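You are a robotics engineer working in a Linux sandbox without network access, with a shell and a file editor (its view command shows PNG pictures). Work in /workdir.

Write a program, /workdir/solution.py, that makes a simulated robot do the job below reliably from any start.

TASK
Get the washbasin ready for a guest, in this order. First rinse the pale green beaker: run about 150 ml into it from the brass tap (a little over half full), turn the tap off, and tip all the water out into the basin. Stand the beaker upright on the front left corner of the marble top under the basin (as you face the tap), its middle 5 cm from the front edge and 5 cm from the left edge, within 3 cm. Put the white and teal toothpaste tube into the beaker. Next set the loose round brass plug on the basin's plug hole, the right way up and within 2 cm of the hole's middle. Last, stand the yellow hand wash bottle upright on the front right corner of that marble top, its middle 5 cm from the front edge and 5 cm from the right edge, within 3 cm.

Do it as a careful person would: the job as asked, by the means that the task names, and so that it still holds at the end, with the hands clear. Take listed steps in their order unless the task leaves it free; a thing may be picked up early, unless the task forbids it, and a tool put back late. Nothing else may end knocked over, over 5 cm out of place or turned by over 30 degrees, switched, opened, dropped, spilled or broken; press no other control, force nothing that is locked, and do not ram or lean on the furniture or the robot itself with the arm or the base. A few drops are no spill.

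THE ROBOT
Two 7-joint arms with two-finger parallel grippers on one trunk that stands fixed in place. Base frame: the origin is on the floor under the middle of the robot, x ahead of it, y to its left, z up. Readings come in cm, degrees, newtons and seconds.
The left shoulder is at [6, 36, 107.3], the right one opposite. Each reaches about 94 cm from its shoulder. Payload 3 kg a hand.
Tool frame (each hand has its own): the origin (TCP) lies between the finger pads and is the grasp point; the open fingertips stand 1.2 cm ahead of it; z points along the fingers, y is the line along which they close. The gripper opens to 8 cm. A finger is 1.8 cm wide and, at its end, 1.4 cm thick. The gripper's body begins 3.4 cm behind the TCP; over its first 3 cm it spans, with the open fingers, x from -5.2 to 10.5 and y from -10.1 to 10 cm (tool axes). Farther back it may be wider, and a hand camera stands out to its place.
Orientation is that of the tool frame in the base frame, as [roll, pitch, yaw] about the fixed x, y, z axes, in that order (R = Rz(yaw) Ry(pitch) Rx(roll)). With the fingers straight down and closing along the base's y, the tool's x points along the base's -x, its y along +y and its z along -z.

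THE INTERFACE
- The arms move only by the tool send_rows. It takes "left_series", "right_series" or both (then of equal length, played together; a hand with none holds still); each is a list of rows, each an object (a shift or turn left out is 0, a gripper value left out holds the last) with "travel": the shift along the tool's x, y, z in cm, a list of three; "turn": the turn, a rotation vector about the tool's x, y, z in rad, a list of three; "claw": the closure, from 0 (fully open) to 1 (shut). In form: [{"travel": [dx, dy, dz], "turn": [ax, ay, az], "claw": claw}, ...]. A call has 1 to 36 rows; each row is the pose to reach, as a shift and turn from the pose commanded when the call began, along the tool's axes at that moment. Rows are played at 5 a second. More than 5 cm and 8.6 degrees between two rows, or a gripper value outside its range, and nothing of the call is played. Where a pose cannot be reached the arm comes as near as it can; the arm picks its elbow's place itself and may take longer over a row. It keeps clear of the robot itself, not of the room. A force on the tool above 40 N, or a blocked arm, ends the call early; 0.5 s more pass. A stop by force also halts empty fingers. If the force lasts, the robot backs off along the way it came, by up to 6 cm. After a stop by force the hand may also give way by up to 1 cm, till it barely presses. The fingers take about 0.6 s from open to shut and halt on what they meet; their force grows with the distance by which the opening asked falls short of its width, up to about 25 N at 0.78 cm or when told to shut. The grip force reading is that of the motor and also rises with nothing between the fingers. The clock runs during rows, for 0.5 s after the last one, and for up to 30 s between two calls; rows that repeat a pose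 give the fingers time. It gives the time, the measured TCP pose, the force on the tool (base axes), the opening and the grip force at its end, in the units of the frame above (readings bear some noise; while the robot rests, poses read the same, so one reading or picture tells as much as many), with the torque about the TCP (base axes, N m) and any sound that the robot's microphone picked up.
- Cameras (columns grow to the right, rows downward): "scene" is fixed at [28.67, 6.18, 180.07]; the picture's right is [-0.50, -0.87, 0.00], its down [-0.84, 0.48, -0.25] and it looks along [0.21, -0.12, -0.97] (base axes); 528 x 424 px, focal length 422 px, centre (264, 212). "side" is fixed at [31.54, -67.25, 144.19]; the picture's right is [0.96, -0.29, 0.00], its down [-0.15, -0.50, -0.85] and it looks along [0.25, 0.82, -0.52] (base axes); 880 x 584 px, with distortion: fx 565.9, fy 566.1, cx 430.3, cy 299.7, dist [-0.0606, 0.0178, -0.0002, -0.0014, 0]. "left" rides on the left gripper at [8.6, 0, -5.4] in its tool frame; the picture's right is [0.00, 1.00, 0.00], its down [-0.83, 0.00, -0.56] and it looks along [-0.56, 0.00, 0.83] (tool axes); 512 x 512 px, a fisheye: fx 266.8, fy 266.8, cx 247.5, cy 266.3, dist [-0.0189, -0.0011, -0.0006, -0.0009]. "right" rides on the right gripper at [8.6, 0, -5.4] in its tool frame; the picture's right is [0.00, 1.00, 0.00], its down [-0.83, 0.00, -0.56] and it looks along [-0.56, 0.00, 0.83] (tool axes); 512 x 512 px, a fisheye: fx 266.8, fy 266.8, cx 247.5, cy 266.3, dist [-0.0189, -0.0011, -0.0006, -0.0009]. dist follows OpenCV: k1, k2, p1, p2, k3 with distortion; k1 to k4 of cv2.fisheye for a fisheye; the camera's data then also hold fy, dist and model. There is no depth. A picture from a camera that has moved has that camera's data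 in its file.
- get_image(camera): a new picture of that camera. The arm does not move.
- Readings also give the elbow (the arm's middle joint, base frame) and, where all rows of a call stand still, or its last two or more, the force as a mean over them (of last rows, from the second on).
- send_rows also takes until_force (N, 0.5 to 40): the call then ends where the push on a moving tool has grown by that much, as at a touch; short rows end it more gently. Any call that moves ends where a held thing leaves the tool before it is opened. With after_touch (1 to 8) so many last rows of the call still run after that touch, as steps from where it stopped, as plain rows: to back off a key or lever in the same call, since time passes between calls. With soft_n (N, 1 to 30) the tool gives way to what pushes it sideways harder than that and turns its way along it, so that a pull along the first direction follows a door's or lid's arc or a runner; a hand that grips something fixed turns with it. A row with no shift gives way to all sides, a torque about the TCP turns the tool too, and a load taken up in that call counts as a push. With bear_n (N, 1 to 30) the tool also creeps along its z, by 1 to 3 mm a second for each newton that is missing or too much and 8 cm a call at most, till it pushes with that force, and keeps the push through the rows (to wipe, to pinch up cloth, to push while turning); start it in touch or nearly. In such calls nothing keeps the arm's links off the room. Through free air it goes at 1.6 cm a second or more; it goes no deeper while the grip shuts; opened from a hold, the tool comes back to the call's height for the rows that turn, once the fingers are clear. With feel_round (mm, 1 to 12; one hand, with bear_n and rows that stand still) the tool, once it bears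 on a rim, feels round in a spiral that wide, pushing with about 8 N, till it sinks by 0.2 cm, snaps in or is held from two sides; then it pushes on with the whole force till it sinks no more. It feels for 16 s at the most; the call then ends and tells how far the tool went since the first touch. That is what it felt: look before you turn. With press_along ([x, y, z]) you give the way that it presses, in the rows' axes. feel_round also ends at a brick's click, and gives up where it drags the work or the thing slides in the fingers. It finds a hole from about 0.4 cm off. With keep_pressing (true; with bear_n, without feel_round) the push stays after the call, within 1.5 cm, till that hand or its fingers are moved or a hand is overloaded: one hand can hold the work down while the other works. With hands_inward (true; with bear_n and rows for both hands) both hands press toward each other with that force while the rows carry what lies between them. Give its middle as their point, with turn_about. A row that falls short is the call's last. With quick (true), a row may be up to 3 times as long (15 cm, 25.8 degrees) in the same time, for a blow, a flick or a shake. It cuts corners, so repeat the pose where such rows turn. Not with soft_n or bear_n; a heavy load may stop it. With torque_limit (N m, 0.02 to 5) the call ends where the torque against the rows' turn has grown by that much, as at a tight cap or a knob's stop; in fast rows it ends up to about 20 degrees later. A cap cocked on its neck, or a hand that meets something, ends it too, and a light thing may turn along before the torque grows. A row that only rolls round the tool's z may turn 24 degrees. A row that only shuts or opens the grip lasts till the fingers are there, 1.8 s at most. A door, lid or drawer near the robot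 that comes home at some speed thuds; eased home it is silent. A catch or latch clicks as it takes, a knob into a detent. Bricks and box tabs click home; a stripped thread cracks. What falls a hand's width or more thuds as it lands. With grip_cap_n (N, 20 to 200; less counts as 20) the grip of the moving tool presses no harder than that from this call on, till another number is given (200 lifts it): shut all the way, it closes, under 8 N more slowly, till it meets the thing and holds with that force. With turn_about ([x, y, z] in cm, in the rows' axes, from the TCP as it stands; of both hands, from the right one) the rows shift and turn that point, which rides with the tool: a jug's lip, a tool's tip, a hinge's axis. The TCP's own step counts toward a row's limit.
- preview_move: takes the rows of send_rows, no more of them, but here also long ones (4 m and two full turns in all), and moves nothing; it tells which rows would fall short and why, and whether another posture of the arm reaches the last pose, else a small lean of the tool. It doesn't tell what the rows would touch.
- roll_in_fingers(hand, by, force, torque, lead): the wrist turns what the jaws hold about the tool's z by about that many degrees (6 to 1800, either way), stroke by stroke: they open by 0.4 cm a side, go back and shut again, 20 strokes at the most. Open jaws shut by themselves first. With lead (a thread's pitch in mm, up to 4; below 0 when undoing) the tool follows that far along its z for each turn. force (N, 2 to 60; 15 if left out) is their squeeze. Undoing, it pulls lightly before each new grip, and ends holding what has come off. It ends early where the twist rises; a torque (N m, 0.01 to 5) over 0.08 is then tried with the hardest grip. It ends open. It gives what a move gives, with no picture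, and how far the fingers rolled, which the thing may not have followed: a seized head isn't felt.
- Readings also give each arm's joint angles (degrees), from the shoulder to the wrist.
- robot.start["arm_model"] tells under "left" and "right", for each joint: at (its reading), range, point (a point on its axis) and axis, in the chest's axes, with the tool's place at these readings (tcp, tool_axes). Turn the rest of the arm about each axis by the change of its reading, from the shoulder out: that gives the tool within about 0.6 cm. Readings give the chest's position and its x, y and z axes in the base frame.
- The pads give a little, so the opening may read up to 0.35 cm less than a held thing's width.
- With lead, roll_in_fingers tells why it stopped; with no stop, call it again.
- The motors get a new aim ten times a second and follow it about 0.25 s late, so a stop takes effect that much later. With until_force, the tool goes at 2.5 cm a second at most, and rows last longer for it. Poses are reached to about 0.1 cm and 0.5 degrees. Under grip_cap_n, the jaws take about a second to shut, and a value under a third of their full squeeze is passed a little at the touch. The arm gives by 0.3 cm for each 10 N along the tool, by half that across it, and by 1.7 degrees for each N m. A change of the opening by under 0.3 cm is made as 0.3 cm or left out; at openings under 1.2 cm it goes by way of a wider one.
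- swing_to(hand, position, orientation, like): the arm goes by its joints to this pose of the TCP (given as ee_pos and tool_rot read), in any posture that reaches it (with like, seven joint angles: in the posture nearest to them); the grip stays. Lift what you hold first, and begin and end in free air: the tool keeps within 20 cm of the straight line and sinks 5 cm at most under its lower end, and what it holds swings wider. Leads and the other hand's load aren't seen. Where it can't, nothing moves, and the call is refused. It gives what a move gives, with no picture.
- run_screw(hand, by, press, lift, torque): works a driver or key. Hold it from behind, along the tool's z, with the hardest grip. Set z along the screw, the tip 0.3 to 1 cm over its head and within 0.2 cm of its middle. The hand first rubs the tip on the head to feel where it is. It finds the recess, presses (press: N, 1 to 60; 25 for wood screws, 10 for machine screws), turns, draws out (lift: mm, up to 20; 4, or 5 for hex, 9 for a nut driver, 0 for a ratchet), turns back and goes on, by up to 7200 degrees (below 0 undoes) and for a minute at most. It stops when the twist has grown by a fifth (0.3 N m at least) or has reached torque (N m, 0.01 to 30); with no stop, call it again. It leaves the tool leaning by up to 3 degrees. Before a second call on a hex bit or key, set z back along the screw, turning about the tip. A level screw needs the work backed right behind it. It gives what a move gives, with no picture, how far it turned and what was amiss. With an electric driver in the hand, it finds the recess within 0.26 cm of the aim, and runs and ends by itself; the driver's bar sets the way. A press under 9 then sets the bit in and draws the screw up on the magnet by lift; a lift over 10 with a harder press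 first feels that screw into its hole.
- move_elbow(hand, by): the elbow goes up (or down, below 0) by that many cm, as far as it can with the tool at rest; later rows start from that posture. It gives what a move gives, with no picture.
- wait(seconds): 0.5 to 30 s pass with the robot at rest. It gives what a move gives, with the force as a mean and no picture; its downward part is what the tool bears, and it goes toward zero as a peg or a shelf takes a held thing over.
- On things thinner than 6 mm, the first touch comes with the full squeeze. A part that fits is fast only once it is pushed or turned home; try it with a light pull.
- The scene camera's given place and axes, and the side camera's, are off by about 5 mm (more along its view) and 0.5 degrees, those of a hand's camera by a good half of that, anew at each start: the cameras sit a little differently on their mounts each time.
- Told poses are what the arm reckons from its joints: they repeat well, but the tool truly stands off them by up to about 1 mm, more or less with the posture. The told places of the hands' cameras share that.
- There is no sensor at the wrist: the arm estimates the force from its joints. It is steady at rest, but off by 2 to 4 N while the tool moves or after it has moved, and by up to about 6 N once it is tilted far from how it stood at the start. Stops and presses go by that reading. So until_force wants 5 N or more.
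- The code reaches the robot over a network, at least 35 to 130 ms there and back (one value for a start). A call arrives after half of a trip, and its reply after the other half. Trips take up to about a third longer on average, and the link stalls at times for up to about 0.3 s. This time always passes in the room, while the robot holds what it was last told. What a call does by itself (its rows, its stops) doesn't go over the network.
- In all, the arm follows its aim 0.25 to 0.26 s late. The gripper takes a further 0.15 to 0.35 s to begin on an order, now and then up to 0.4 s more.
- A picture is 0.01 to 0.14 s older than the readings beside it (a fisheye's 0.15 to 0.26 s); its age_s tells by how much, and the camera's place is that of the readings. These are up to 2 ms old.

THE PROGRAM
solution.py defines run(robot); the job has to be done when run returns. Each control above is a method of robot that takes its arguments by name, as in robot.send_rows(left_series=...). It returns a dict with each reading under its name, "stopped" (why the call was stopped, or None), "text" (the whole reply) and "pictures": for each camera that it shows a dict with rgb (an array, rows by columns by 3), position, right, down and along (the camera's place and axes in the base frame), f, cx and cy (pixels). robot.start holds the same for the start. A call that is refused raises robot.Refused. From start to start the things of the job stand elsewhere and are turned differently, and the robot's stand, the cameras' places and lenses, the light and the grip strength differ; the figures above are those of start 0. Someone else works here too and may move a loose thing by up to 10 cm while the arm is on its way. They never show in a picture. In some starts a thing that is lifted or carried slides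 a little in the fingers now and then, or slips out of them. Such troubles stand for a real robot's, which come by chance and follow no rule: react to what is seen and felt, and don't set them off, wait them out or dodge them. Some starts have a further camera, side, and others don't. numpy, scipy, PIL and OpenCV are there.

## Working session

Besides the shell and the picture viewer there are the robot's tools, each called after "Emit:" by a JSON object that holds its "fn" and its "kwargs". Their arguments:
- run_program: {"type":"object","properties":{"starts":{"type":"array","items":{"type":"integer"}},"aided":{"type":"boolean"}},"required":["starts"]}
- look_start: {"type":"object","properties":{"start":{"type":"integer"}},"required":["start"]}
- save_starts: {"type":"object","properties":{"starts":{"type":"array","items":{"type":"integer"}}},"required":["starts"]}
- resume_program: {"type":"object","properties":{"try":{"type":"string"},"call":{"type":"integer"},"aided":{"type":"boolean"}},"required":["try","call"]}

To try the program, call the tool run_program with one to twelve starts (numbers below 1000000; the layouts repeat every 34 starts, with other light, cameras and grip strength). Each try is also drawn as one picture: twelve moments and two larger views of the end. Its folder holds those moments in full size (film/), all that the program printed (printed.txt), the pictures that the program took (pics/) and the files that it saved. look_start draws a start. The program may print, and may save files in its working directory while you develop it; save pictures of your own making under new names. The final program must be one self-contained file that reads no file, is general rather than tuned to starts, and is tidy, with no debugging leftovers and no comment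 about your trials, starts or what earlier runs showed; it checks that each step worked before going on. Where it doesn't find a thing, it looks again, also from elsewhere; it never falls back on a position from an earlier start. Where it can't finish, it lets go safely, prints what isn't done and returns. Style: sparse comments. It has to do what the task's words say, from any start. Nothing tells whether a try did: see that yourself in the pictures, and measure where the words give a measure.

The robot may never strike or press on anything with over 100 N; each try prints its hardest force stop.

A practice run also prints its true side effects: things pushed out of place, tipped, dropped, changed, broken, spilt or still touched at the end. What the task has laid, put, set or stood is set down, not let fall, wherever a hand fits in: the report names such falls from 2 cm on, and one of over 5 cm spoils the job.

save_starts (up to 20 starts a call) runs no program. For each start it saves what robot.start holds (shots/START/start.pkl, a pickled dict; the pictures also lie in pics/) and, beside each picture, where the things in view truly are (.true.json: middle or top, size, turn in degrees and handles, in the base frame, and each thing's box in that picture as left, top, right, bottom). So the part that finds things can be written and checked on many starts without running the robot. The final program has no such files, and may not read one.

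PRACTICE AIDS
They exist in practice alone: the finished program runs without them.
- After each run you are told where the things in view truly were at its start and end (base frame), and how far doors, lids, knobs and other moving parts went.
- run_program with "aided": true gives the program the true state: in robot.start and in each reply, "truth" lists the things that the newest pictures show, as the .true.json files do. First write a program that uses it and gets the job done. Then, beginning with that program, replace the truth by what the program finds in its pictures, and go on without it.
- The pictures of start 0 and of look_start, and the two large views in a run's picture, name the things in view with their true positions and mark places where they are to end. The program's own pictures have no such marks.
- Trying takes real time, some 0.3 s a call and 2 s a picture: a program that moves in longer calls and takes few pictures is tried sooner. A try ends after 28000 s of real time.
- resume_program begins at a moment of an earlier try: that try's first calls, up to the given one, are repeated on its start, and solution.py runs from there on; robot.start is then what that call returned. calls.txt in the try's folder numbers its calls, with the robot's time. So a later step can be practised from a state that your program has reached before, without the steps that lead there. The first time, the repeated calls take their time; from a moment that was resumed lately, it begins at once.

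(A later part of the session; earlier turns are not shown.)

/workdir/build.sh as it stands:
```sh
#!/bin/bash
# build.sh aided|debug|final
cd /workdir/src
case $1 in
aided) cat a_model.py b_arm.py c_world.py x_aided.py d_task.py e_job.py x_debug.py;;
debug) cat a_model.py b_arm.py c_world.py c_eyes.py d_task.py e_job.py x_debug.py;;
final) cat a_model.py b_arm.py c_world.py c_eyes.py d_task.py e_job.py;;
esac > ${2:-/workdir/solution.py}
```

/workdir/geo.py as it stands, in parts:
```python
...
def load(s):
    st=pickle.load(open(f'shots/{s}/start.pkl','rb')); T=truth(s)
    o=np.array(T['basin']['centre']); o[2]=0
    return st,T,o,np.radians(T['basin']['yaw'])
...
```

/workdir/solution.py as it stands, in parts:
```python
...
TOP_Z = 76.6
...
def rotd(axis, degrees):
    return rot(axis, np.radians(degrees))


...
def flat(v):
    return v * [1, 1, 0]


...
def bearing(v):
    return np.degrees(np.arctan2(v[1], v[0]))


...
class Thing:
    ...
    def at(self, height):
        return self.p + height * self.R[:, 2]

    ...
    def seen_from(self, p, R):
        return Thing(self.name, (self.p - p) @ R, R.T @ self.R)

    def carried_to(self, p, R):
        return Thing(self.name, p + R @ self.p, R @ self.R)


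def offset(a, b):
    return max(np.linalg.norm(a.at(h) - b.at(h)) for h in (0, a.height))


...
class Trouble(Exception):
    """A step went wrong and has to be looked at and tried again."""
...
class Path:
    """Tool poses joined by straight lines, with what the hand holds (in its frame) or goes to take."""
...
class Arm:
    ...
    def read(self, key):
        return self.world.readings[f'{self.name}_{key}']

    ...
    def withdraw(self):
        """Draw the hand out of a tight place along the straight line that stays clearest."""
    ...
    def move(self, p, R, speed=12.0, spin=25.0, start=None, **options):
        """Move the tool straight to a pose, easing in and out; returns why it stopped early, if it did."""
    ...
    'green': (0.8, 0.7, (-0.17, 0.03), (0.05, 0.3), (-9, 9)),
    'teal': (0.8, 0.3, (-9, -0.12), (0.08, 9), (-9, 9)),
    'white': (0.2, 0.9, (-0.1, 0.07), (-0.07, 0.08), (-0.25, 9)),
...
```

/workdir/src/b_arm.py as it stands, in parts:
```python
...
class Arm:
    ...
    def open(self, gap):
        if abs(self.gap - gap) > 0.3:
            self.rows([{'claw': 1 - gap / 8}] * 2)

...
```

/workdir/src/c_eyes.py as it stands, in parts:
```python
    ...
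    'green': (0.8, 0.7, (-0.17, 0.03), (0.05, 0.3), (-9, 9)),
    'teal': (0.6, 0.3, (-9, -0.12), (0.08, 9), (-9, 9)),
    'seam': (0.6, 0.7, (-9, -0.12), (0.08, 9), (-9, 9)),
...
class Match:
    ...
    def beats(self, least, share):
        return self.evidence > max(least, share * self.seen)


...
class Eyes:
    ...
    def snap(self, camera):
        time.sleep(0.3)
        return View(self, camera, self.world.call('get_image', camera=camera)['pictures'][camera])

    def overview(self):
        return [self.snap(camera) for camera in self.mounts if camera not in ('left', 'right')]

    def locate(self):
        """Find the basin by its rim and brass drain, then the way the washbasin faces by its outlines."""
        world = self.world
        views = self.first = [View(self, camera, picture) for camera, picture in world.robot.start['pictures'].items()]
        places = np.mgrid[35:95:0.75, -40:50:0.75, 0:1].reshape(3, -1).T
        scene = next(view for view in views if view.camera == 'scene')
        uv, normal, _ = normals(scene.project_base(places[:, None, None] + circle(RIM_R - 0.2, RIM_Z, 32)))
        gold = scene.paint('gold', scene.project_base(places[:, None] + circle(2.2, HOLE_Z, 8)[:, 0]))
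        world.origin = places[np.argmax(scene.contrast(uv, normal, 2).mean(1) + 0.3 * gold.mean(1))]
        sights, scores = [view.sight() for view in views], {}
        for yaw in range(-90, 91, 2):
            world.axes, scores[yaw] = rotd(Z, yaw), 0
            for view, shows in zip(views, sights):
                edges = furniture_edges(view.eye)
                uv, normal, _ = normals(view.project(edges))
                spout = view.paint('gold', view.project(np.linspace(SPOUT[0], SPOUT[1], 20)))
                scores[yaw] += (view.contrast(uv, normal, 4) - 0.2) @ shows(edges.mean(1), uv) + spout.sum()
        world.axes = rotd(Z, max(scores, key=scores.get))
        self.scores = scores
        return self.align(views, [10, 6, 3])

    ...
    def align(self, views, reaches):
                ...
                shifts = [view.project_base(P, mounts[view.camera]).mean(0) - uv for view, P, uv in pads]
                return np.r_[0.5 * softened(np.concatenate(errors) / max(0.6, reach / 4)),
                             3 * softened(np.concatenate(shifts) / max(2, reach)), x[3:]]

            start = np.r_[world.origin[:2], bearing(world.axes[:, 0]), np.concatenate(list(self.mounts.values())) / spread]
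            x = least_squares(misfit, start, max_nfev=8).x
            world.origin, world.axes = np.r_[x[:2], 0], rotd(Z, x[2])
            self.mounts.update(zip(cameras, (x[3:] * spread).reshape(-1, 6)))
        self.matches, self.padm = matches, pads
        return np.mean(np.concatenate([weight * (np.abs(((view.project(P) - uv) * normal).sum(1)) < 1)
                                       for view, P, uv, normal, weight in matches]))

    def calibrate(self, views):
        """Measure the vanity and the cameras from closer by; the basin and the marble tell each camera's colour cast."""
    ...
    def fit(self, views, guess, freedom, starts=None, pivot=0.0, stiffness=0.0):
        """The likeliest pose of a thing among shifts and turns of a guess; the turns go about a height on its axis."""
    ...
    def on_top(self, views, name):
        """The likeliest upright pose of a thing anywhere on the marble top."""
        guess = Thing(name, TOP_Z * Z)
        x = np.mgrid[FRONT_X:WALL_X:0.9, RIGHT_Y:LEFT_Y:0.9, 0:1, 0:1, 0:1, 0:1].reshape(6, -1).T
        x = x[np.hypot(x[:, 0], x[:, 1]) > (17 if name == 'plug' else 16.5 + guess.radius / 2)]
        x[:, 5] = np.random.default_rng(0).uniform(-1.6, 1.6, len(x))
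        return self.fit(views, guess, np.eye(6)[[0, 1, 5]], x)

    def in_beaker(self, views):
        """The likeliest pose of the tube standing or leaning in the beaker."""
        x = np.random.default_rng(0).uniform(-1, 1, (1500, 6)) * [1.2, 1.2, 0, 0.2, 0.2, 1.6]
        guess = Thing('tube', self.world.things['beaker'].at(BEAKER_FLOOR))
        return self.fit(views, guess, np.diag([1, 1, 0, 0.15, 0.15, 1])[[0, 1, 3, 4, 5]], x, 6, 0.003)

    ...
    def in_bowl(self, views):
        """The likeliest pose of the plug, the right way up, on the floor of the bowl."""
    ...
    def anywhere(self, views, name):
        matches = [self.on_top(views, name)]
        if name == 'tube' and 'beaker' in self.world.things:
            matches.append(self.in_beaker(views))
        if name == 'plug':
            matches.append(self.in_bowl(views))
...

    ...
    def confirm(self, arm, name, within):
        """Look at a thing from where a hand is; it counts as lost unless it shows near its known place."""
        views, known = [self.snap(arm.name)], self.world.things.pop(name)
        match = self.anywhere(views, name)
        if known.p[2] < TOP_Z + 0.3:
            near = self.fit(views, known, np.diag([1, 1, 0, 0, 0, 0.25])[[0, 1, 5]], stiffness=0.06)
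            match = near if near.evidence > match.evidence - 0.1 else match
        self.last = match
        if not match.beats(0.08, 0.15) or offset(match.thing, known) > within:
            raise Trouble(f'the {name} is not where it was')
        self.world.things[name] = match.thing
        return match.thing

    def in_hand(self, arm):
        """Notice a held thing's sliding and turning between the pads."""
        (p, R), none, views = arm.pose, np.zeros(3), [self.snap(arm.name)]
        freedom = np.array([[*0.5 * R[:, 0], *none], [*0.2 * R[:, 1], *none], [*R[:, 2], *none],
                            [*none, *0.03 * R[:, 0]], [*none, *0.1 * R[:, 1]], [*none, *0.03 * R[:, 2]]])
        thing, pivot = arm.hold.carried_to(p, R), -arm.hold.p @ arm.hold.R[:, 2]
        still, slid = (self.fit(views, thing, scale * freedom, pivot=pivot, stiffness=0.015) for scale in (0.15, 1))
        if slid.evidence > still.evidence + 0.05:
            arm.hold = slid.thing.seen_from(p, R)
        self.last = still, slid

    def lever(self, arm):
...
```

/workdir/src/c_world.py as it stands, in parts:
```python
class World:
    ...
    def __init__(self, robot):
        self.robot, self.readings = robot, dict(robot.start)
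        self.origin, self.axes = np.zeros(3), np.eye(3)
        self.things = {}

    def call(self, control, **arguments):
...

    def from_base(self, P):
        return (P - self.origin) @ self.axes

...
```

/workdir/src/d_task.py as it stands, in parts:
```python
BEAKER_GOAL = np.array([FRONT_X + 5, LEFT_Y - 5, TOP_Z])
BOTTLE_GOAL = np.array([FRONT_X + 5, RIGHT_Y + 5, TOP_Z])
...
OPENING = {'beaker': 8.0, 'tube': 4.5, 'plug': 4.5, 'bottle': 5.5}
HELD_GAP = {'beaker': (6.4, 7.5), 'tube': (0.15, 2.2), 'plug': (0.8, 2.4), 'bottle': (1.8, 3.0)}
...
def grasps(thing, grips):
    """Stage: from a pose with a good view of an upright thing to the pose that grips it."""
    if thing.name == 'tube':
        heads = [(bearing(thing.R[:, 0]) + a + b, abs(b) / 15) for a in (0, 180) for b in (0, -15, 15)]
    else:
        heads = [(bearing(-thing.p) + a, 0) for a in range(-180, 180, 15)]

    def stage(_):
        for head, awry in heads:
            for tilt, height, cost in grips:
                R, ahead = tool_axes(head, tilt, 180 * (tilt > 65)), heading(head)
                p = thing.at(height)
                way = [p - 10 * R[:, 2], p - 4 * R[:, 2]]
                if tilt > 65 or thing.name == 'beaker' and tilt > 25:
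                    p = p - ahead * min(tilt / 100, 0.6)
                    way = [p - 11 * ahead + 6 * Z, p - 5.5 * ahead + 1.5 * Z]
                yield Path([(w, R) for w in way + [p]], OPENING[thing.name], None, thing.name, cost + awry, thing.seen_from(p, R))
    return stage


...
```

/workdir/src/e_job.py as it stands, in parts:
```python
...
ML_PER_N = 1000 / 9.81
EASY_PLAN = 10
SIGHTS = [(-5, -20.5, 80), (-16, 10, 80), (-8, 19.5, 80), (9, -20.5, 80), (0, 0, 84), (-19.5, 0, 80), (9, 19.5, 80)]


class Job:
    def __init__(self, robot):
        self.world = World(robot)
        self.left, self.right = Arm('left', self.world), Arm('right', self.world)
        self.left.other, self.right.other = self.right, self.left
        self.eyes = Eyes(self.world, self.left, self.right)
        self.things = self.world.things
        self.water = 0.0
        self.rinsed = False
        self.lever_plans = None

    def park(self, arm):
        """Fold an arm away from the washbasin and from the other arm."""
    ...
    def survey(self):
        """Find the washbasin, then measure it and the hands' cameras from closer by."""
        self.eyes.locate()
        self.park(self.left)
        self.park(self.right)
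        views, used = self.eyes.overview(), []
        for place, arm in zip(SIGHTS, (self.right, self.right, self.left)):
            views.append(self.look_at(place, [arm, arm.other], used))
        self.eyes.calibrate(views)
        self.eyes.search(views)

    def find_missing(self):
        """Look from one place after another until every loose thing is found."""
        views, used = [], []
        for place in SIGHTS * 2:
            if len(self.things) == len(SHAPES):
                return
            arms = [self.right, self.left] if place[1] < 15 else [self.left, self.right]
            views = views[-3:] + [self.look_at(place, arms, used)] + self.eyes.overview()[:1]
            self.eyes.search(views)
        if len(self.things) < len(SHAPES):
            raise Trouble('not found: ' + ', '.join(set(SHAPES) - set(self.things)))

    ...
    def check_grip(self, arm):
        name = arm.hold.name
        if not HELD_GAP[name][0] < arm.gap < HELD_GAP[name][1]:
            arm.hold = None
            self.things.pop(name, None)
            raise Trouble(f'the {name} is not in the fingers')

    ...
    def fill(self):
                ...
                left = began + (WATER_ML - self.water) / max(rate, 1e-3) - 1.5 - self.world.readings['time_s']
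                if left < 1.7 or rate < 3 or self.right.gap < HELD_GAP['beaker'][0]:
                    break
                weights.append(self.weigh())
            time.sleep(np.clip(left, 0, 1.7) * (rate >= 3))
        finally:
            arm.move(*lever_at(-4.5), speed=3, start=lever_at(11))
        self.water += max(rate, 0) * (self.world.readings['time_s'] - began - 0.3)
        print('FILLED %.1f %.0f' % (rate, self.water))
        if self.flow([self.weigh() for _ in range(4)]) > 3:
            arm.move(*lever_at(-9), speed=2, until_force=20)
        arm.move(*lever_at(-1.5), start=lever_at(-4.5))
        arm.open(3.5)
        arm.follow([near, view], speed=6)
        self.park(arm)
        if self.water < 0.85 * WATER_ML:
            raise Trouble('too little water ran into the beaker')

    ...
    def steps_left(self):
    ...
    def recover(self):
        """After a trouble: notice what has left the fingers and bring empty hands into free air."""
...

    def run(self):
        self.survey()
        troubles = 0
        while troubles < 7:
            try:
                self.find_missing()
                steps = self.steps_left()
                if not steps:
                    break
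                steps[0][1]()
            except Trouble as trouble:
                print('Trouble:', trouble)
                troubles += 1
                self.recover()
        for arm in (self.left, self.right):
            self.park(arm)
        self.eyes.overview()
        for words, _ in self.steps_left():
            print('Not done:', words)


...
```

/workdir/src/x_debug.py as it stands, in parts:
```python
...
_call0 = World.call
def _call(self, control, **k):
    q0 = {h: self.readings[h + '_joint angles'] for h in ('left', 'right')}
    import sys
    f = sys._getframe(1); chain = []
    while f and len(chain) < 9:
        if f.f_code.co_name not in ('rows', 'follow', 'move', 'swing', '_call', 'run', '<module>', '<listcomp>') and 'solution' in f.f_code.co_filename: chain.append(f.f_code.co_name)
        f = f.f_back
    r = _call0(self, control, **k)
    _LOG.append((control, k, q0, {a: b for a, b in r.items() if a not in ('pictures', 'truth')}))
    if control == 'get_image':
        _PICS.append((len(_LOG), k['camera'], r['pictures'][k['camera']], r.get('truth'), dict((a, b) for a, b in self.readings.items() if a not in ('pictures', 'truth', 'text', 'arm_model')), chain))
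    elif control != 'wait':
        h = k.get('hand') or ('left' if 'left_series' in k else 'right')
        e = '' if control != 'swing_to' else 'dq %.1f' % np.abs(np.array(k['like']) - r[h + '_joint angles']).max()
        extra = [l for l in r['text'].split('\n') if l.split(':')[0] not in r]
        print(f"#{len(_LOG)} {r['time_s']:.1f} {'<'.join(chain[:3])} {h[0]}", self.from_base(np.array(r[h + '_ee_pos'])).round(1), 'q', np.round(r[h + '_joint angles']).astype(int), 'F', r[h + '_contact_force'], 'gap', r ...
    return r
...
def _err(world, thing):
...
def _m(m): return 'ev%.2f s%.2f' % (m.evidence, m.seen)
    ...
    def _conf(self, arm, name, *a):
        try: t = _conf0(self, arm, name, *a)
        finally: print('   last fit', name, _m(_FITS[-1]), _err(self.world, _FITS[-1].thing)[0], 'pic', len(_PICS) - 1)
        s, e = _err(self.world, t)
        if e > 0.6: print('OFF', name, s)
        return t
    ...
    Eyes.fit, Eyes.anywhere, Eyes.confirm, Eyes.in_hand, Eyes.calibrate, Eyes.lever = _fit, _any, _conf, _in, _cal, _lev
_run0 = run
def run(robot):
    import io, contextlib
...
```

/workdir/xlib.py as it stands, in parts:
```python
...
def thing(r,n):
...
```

```bash
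cd /workdir && sed -n 48,66p runs/014_start118/calls.txt | cut -c1-330; python3 - <<'EOF'
import pickle,numpy as np
L,P=pickle.load(open('/workdir/runs/014_start118/xlog.pkl','rb'))
for i in range(47,55):
    c,k,q0,r=L[i]; print(i+1,c,np.round(k.get('like',0)),r['stopped'],[l for l in r['text'].split('\n') if l.split(':')[0] not in r][:3])
EOF
grep -n -A14 'Trouble: the right arm stopped' runs/014_start118/log.txt | tail -8 | cut -c1-200; sed -n 84,100p runs/014_start118/log.txt | cut -c1-200
```

```text
48 124.8 s swing_to
49 126.0 s swing_to
50 127.0 s swing_to
51 130.1 s send_rows
52 131.3 s send_rows
53 132.3 s send_rows
54 133.4 s send_rows
55 134.4 s send_rows
56 135.6 s swing_to
57 137.0 s swing_to
58 138.4 s swing_to
59 139.9 s swing_to
60 141.3 s swing_to
61 161.5 s swing_to
62 163.1 s swing_to
63 164.6 s swing_to
64 166.2 s swing_to
65 166.6 s get_image
66 174.9 s send_rows
48 swing_to [ 50.  28.  21. 103. -47.  55.  65.] None []
49 swing_to [ 44.  26.  29. 107. -63.  61.  46.] None []
50 swing_to [ 43.  27.  31. 109. -69.  62.  38.] None []
51 send_rows 0 None []
52 send_rows 0 None []
53 send_rows 0 None []
54 send_rows 0 None []
55 send_rows 0 None []
78-  plan right cost 11.63 t 9.0 [(163, 72, 1.5), (163, 72, 0.0), (178, 72, 1.1), (163, 72, 0.2), (163, 72, 0.0), (163, 72, 0.0)]
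79-#61 161.5 hop<<genexpr><<genexpr> r [-51.2 -29.9 114.4] q [  9 -19  11 130 -31  89  -9] F [-2.6, 0.6, 1.1] gap 8.0 0.0 dq 0.5   
80-#62 163.1 hop<<genexpr><<genexpr> r [-37.6 -25.  108.5] q [ 17  -3  24 130 -62  83 -18] F [-1.7, 0.5, 4.2] gap 8.0 0.0 dq 1.8   
81-#63 164.6 hop<<genexpr><<genexpr> r [-25.4  -7.2  99.5] q [ 28  14  32 130 -93  77 -26] F [-0.3, -2.2, 3.2] gap 8.0 0.0 dq 0.4   
82-#64 166.2 hop<<genexpr><<genexpr> r [-26.3  20.1  89.8] q [  39   29   42  130 -124   70  -34] F [3.1, -1.2, 1.2] gap 8.0 0.0 dq 1.8   
83-   any beaker 1 ev0.53 s0.96 [-15.3  16.7  76.6] lean 0 err [-0.1  0.1  0. ] true tilt 0
84-   last fit beaker ev0.53 s0.96 [-15.3  16.7  76.6] lean 0 err [-0.1  0.1  0. ] true tilt 0 pic 14
85-  plan right cost 10.77 t 5.7 [(163, 72, 1.5), (163, 72, 0.0), (178, 72, 1.1), (163, 72, 0.2), (163, 72, 0.0), (163, 72, 0.0)]
   last fit beaker ev0.53 s0.96 [-15.3  16.7  76.6] lean 0 err [-0.1  0.1  0. ] true tilt 0 pic 14
  plan right cost 10.77 t 5.7 [(163, 72, 1.5), (163, 72, 0.0), (178, 72, 1.1), (163, 72, 0.2), (163, 72, 0.0), (163, 72, 0.0)]
#66 174.9 pick<rinse r [-21.2  18.6  85.4] q [  40   39   36  122 -131   70  -35] F [1.1, -2.0, 0.8] gap 8.0 0.0    
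   any beaker 1 ev0.50 s0.90 [-15.3  16.7  76.6] lean 0 err [-0.1  0.1  0. ] true tilt 0
   last fit beaker ev0.50 s0.90 [-15.3  16.7  76.6] lean 0 err [-0.1  0.1  0. ] true tilt 0 pic 15
  plan right cost 10.60 t 5.8 [(163, 72, 1.5), (163, 72, 0.0), (178, 72, 1.1), (163, 72, 0.2), (163, 72, 0.0), (163, 72, 0.0)]
#68 184.4 pick<rinse r [-15.8  16.8  83.9] q [  40   45   33  112 -135   66  -37] F [1.3, -3.5, 0.6] gap 8.0 0.1    
#69 186.8 shut<pick<rinse r [-15.8  16.8  83.9] q [  40   45   33  112 -135   66  -37] F [1.5, -3.3, 0.5] gap 7.02 36.5    
   held beaker [-15.3  16.7  76.6] lean 0 err [-0.1  0.1  0. ] true tilt 0 0.0 ev0.40 s0.73 ev0.39 s0.74 pic 16
  plan right cost 8.94 t 6.0 [(162, 72, 0.0), (177, 72, 1.1), (162, 72, 0.2), (162, 72, 0.0), (162, 72, 0.0)]
#71 194.8 carry<rinse r [-15.9  16.8  85.4] q [  38   43   35  113 -134   65  -38] F [-0.1, -0.7, -0.9] gap 7.02 36.7    
#72 195.9 carry<rinse r [-15.8  16.7  85.4] q [  38   43   34  113 -134   65  -38] F [0.9, -1.9, 0.1] gap 7.02 36.1    
#73 200.9 carry<rinse r [-15.8  16.7 101. ] q [  33   23   39  117 -120   54  -48] F [-0.3, -0.8, -3.8] gap 7.02 36.4    
   held beaker [-15.3  16.5  93.7] lean 0 err [-0.1  0.1  0. ] true tilt 0 0.0 ev0.40 s0.73 ev0.42 s0.73 pic 17
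  plan right cost 8.98 t 4.1 [(177, 72, 1.1), (162, 72, 0.2), (162, 72, 0.0), (162, 72, 0.0)]
#75 209.6 carry<rinse r [ -5.2  -1.1 101. ] q [  15   35   36   97 -157   22  -39] F [-0.1, -2.0, -1.0] gap 7.02 35.8    
#76 212.0 carry<rinse r [ 1.9 -1.6 97.9] q [  22   50   31   76 -153   17  -48] F [2.3, -2.7, -1.1] gap 7.02 36.6    
```

```bash
cd /workdir && cp -r src bak/src3 && python3 - <<'EOF'
def sub(f,a,b,n=1):
    s=open(f).read(); assert s.count(a)>=1,(f,a); open(f,'w').write(s.replace(a,b) if n==0 else s.replace(a,b,n))
E='src/c_eyes.py'
sub(E,"'teal': (0.6, 0.3","'teal': (0.8, 0.3")
sub(E,"        self.scores = scores\n","")
sub(E,"        self.matches, self.padm = matches, pads\n","")
sub(E,"        self.last = still, slid\n","")
sub(E,'''        views, known = [self.snap(arm.name)], self.world.things.pop(name)
        match = self.anywhere(views, name)
        if known.p[2] < TOP_Z + 0.3:
            near = self.fit(views, known, np.diag([1, 1, 0, 0, 0, 0.25])[[0, 1, 5]], stiffness=0.06)
            match = near if near.evidence > match.evidence - 0.1 else match
        self.last = match
        if not match.beats(0.08, 0.15) or offset(match.thing, known) > within:
            raise Trouble(f'the {name} is not where it was')
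        self.world.things[name] = match.thing
        return match.thing
''','''        views, known = [self.snap(arm.name)], self.world.forget(name)
        if known.p[2] < TOP_Z + 0.3:
            match = self.fit(views, known, np.diag([1, 1, 0, 0, 0, 0.25])[[0, 1, 5]], stiffness=0.06)
        else:
            match = self.in_beaker(views) if name == 'tube' else self.in_bowl(views)
        elsewhere = self.on_top(views, name)
        if elsewhere.evidence > match.evidence + 0.1:
            match = elsewhere
        if not match.beats(0.06, 0.13) or offset(match.thing, known) > within:
            raise Trouble(f'the {name} is not where it was')
        self.world.things[name] = match.thing
        return match.thing
''')
W='src/c_world.py'
sub(W,"        self.things = {}\n","        self.things, self.last_places = {}, {}\n")
sub(W,"    def from_base(",'''    def forget(self, name):
        self.last_places[name] = self.things[name].at(2)
        return self.things.pop(name)

    def from_base(''')
T='src/d_task.py'
sub(T,'''    if thing.name == 'tube':
        heads = [(bearing(thing.R[:, 0]) + a + b, abs(b) / 15) for a in (0, 180) for b in (0, -15, 15)]
    else:
        heads = [(bearing(-thing.p) + a, 0) for a in range(-180, 180, 15)]

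    def stage(_):
        for head, awry in heads:
''','''    if thing.name == 'tube':
        heads = [(bearing(thing.R[:, 0]) + a + b, abs(b) / 15, glance)
                 for a in (0, 180) for b in (0, -15, 15) for glance in (-40 - b, 40 - b)]
    else:
        heads = [(bearing(-thing.p) + a, 0, 0) for a in range(-180, 180, 15)]

    def stage(_):
        for head, awry, glance in heads:
''')
sub(T,'''                yield Path([(w, R) for w in way + [p]], OPENING[thing.name], None, thing.name, cost + awry, thing.seen_from(p, R))
''','''                aside = rotd(Z, glance)
                poses = [(p + aside @ (way[0] - p), aside @ R), (way[1], R), (p, R)]
                yield Path(poses, OPENING[thing.name], None, thing.name, cost + awry, thing.seen_from(p, R))
''')
J='src/e_job.py'
sub(J,'''        views, used = [], []
        for place in SIGHTS * 2:
''','''        views, used = [], []
        likely = [place for name, place in self.world.last_places.items() if name not in self.things]
        for place in likely * 2 + SIGHTS * 2:
''')
sub(J,'''        name = arm.hold.name
        if not HELD_GAP[name][0] < arm.gap < HELD_GAP[name][1]:
            arm.hold = None
            self.things.pop(name, None)
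''','''        name = arm.hold.name
        if not HELD_GAP[name][0] < arm.gap < HELD_GAP[name][1]:
            self.world.forget(name)
            arm.hold = None
''')
sub(J,'''    def run(self):
        self.survey()
        troubles = 0
        while troubles < 7:
            try:
                self.find_missing()
                steps = self.steps_left()
                if not steps:
                    break
                steps[0][1]()
            except Trouble as trouble:
                print('Trouble:', trouble)
                troubles += 1
                self.recover()
        for arm in (self.left, self.right):
            self.park(arm)
        self.eyes.overview()
        for words, _ in self.steps_left():
            print('Not done:', words)
''','''    def let_go(self, arm):
        """Stand a held thing back or on a free corner; failing that, lower it until it rests."""
        name = arm.hold.name
        for goal in (self.things[name].p, BEAKER_GOAL, BOTTLE_GOAL):
            low = arm.hold.carried_to(*arm.pose).p[2] < TOP_Z + 5
            self.attempt(self.set_down, arm, (along_top if low else over_basin)(flat(goal) + TOP_Z * Z))
            if not arm.hold:
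                return
        p, R = arm.pose
        arm.move(p - (arm.hold.carried_to(p, R).p[2] - TOP_Z) * Z, R, speed=2.5, until_force=6)
        arm.open(OPENING[name])
        self.world.forget(name)
        arm.hold = None
        arm.withdraw()

    def start_afresh(self):
        """Empty the hands and doubt all that was seen so far."""
        for arm in (self.left, self.right):
            if arm.hold:
                self.let_go(arm)
        for name in list(self.things):
            self.world.forget(name)

    def attempt(self, action, *arguments):
        try:
            action(*arguments)
            return True
        except Trouble as trouble:
            print('Trouble:', trouble)
            if action != self.recover:
                self.attempt(self.recover)
            return False

    def advance(self):
        """Do the next step; when none is left, look everything over once more."""
        if not self.surveyed:
            self.survey()
        self.find_missing()
        if not self.steps_left():
            self.start_afresh()
            self.find_missing()
        steps = self.steps_left()
        self.finished = not steps
        if steps:
            steps[0][1]()

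    def run(self):
        failures = 0
        for _ in range(MOST_ATTEMPTS):
            failures = 0 if self.attempt(self.advance) else failures + 1
            if self.finished or failures >= MOST_FAILURES:
                break
            if failures == 3:
                self.attempt(self.start_afresh)
        for arm in (self.left, self.right):
            if arm.hold:
                self.attempt(self.let_go, arm)
            self.attempt(self.park, arm)
        self.eyes.overview()
        for words, _ in self.steps_left():
            print('Not done:', words)
''')
sub(J,"        self.eyes.calibrate(views)\n","        self.eyes.calibrate(views)\n        self.surveyed = True\n")
sub(J,"        self.rinsed = False\n","        self.surveyed = self.rinsed = self.finished = False\n")
sub(J,"EASY_PLAN = 10\n","EASY_PLAN = 10\nMOST_ATTEMPTS, MOST_FAILURES = 24, 6\n")
sub(J,"        print('FILLED %.1f %.0f' % (rate, self.water))\n","")
D='src/x_debug.py'
sub(D,"    r = _call0(self, control, **k)\n","""    try: r = _call0(self, control, **k)
    except Refusal as e:
        print('  REFUSED', np.round(k.get('like', 0)), str(e)[:400].replace('\\n', ' ')); raise
""")
sub(D,"not in ('rows', 'follow', 'move', 'swing',","not in ('rows', 'follow', 'move', 'swing', 'hop', '<genexpr>', 'attempt', 'advance', '_conf', '_in', '_lev',")
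sub(D,"        finally: print('   last fit', name, _m(_FITS[-1]), _err(self.world, _FITS[-1].thing)[0], 'pic', len(_PICS) - 1)","        finally: print('   confirm', name, _m(_FITS[-2]), _err(self.world, _FITS[-2].thing)[0], '| top', _m(_FITS[-1]), _FITS[-1].thing.p.round(1), 'pic', len(_PICS) - 1)")
sub(D,"_run0 = run\n","""_fill0 = Job.fill
def _fill(self):
    try: _fill0(self)
    finally: print('   filled', self.water)
Job.fill = _fill
_run0 = run
""")
EOF
./build.sh debug && python3 -m pyflakes solution.py 2>/dev/null | head; python3 -c "import solution"
```

```text
(no output)
```

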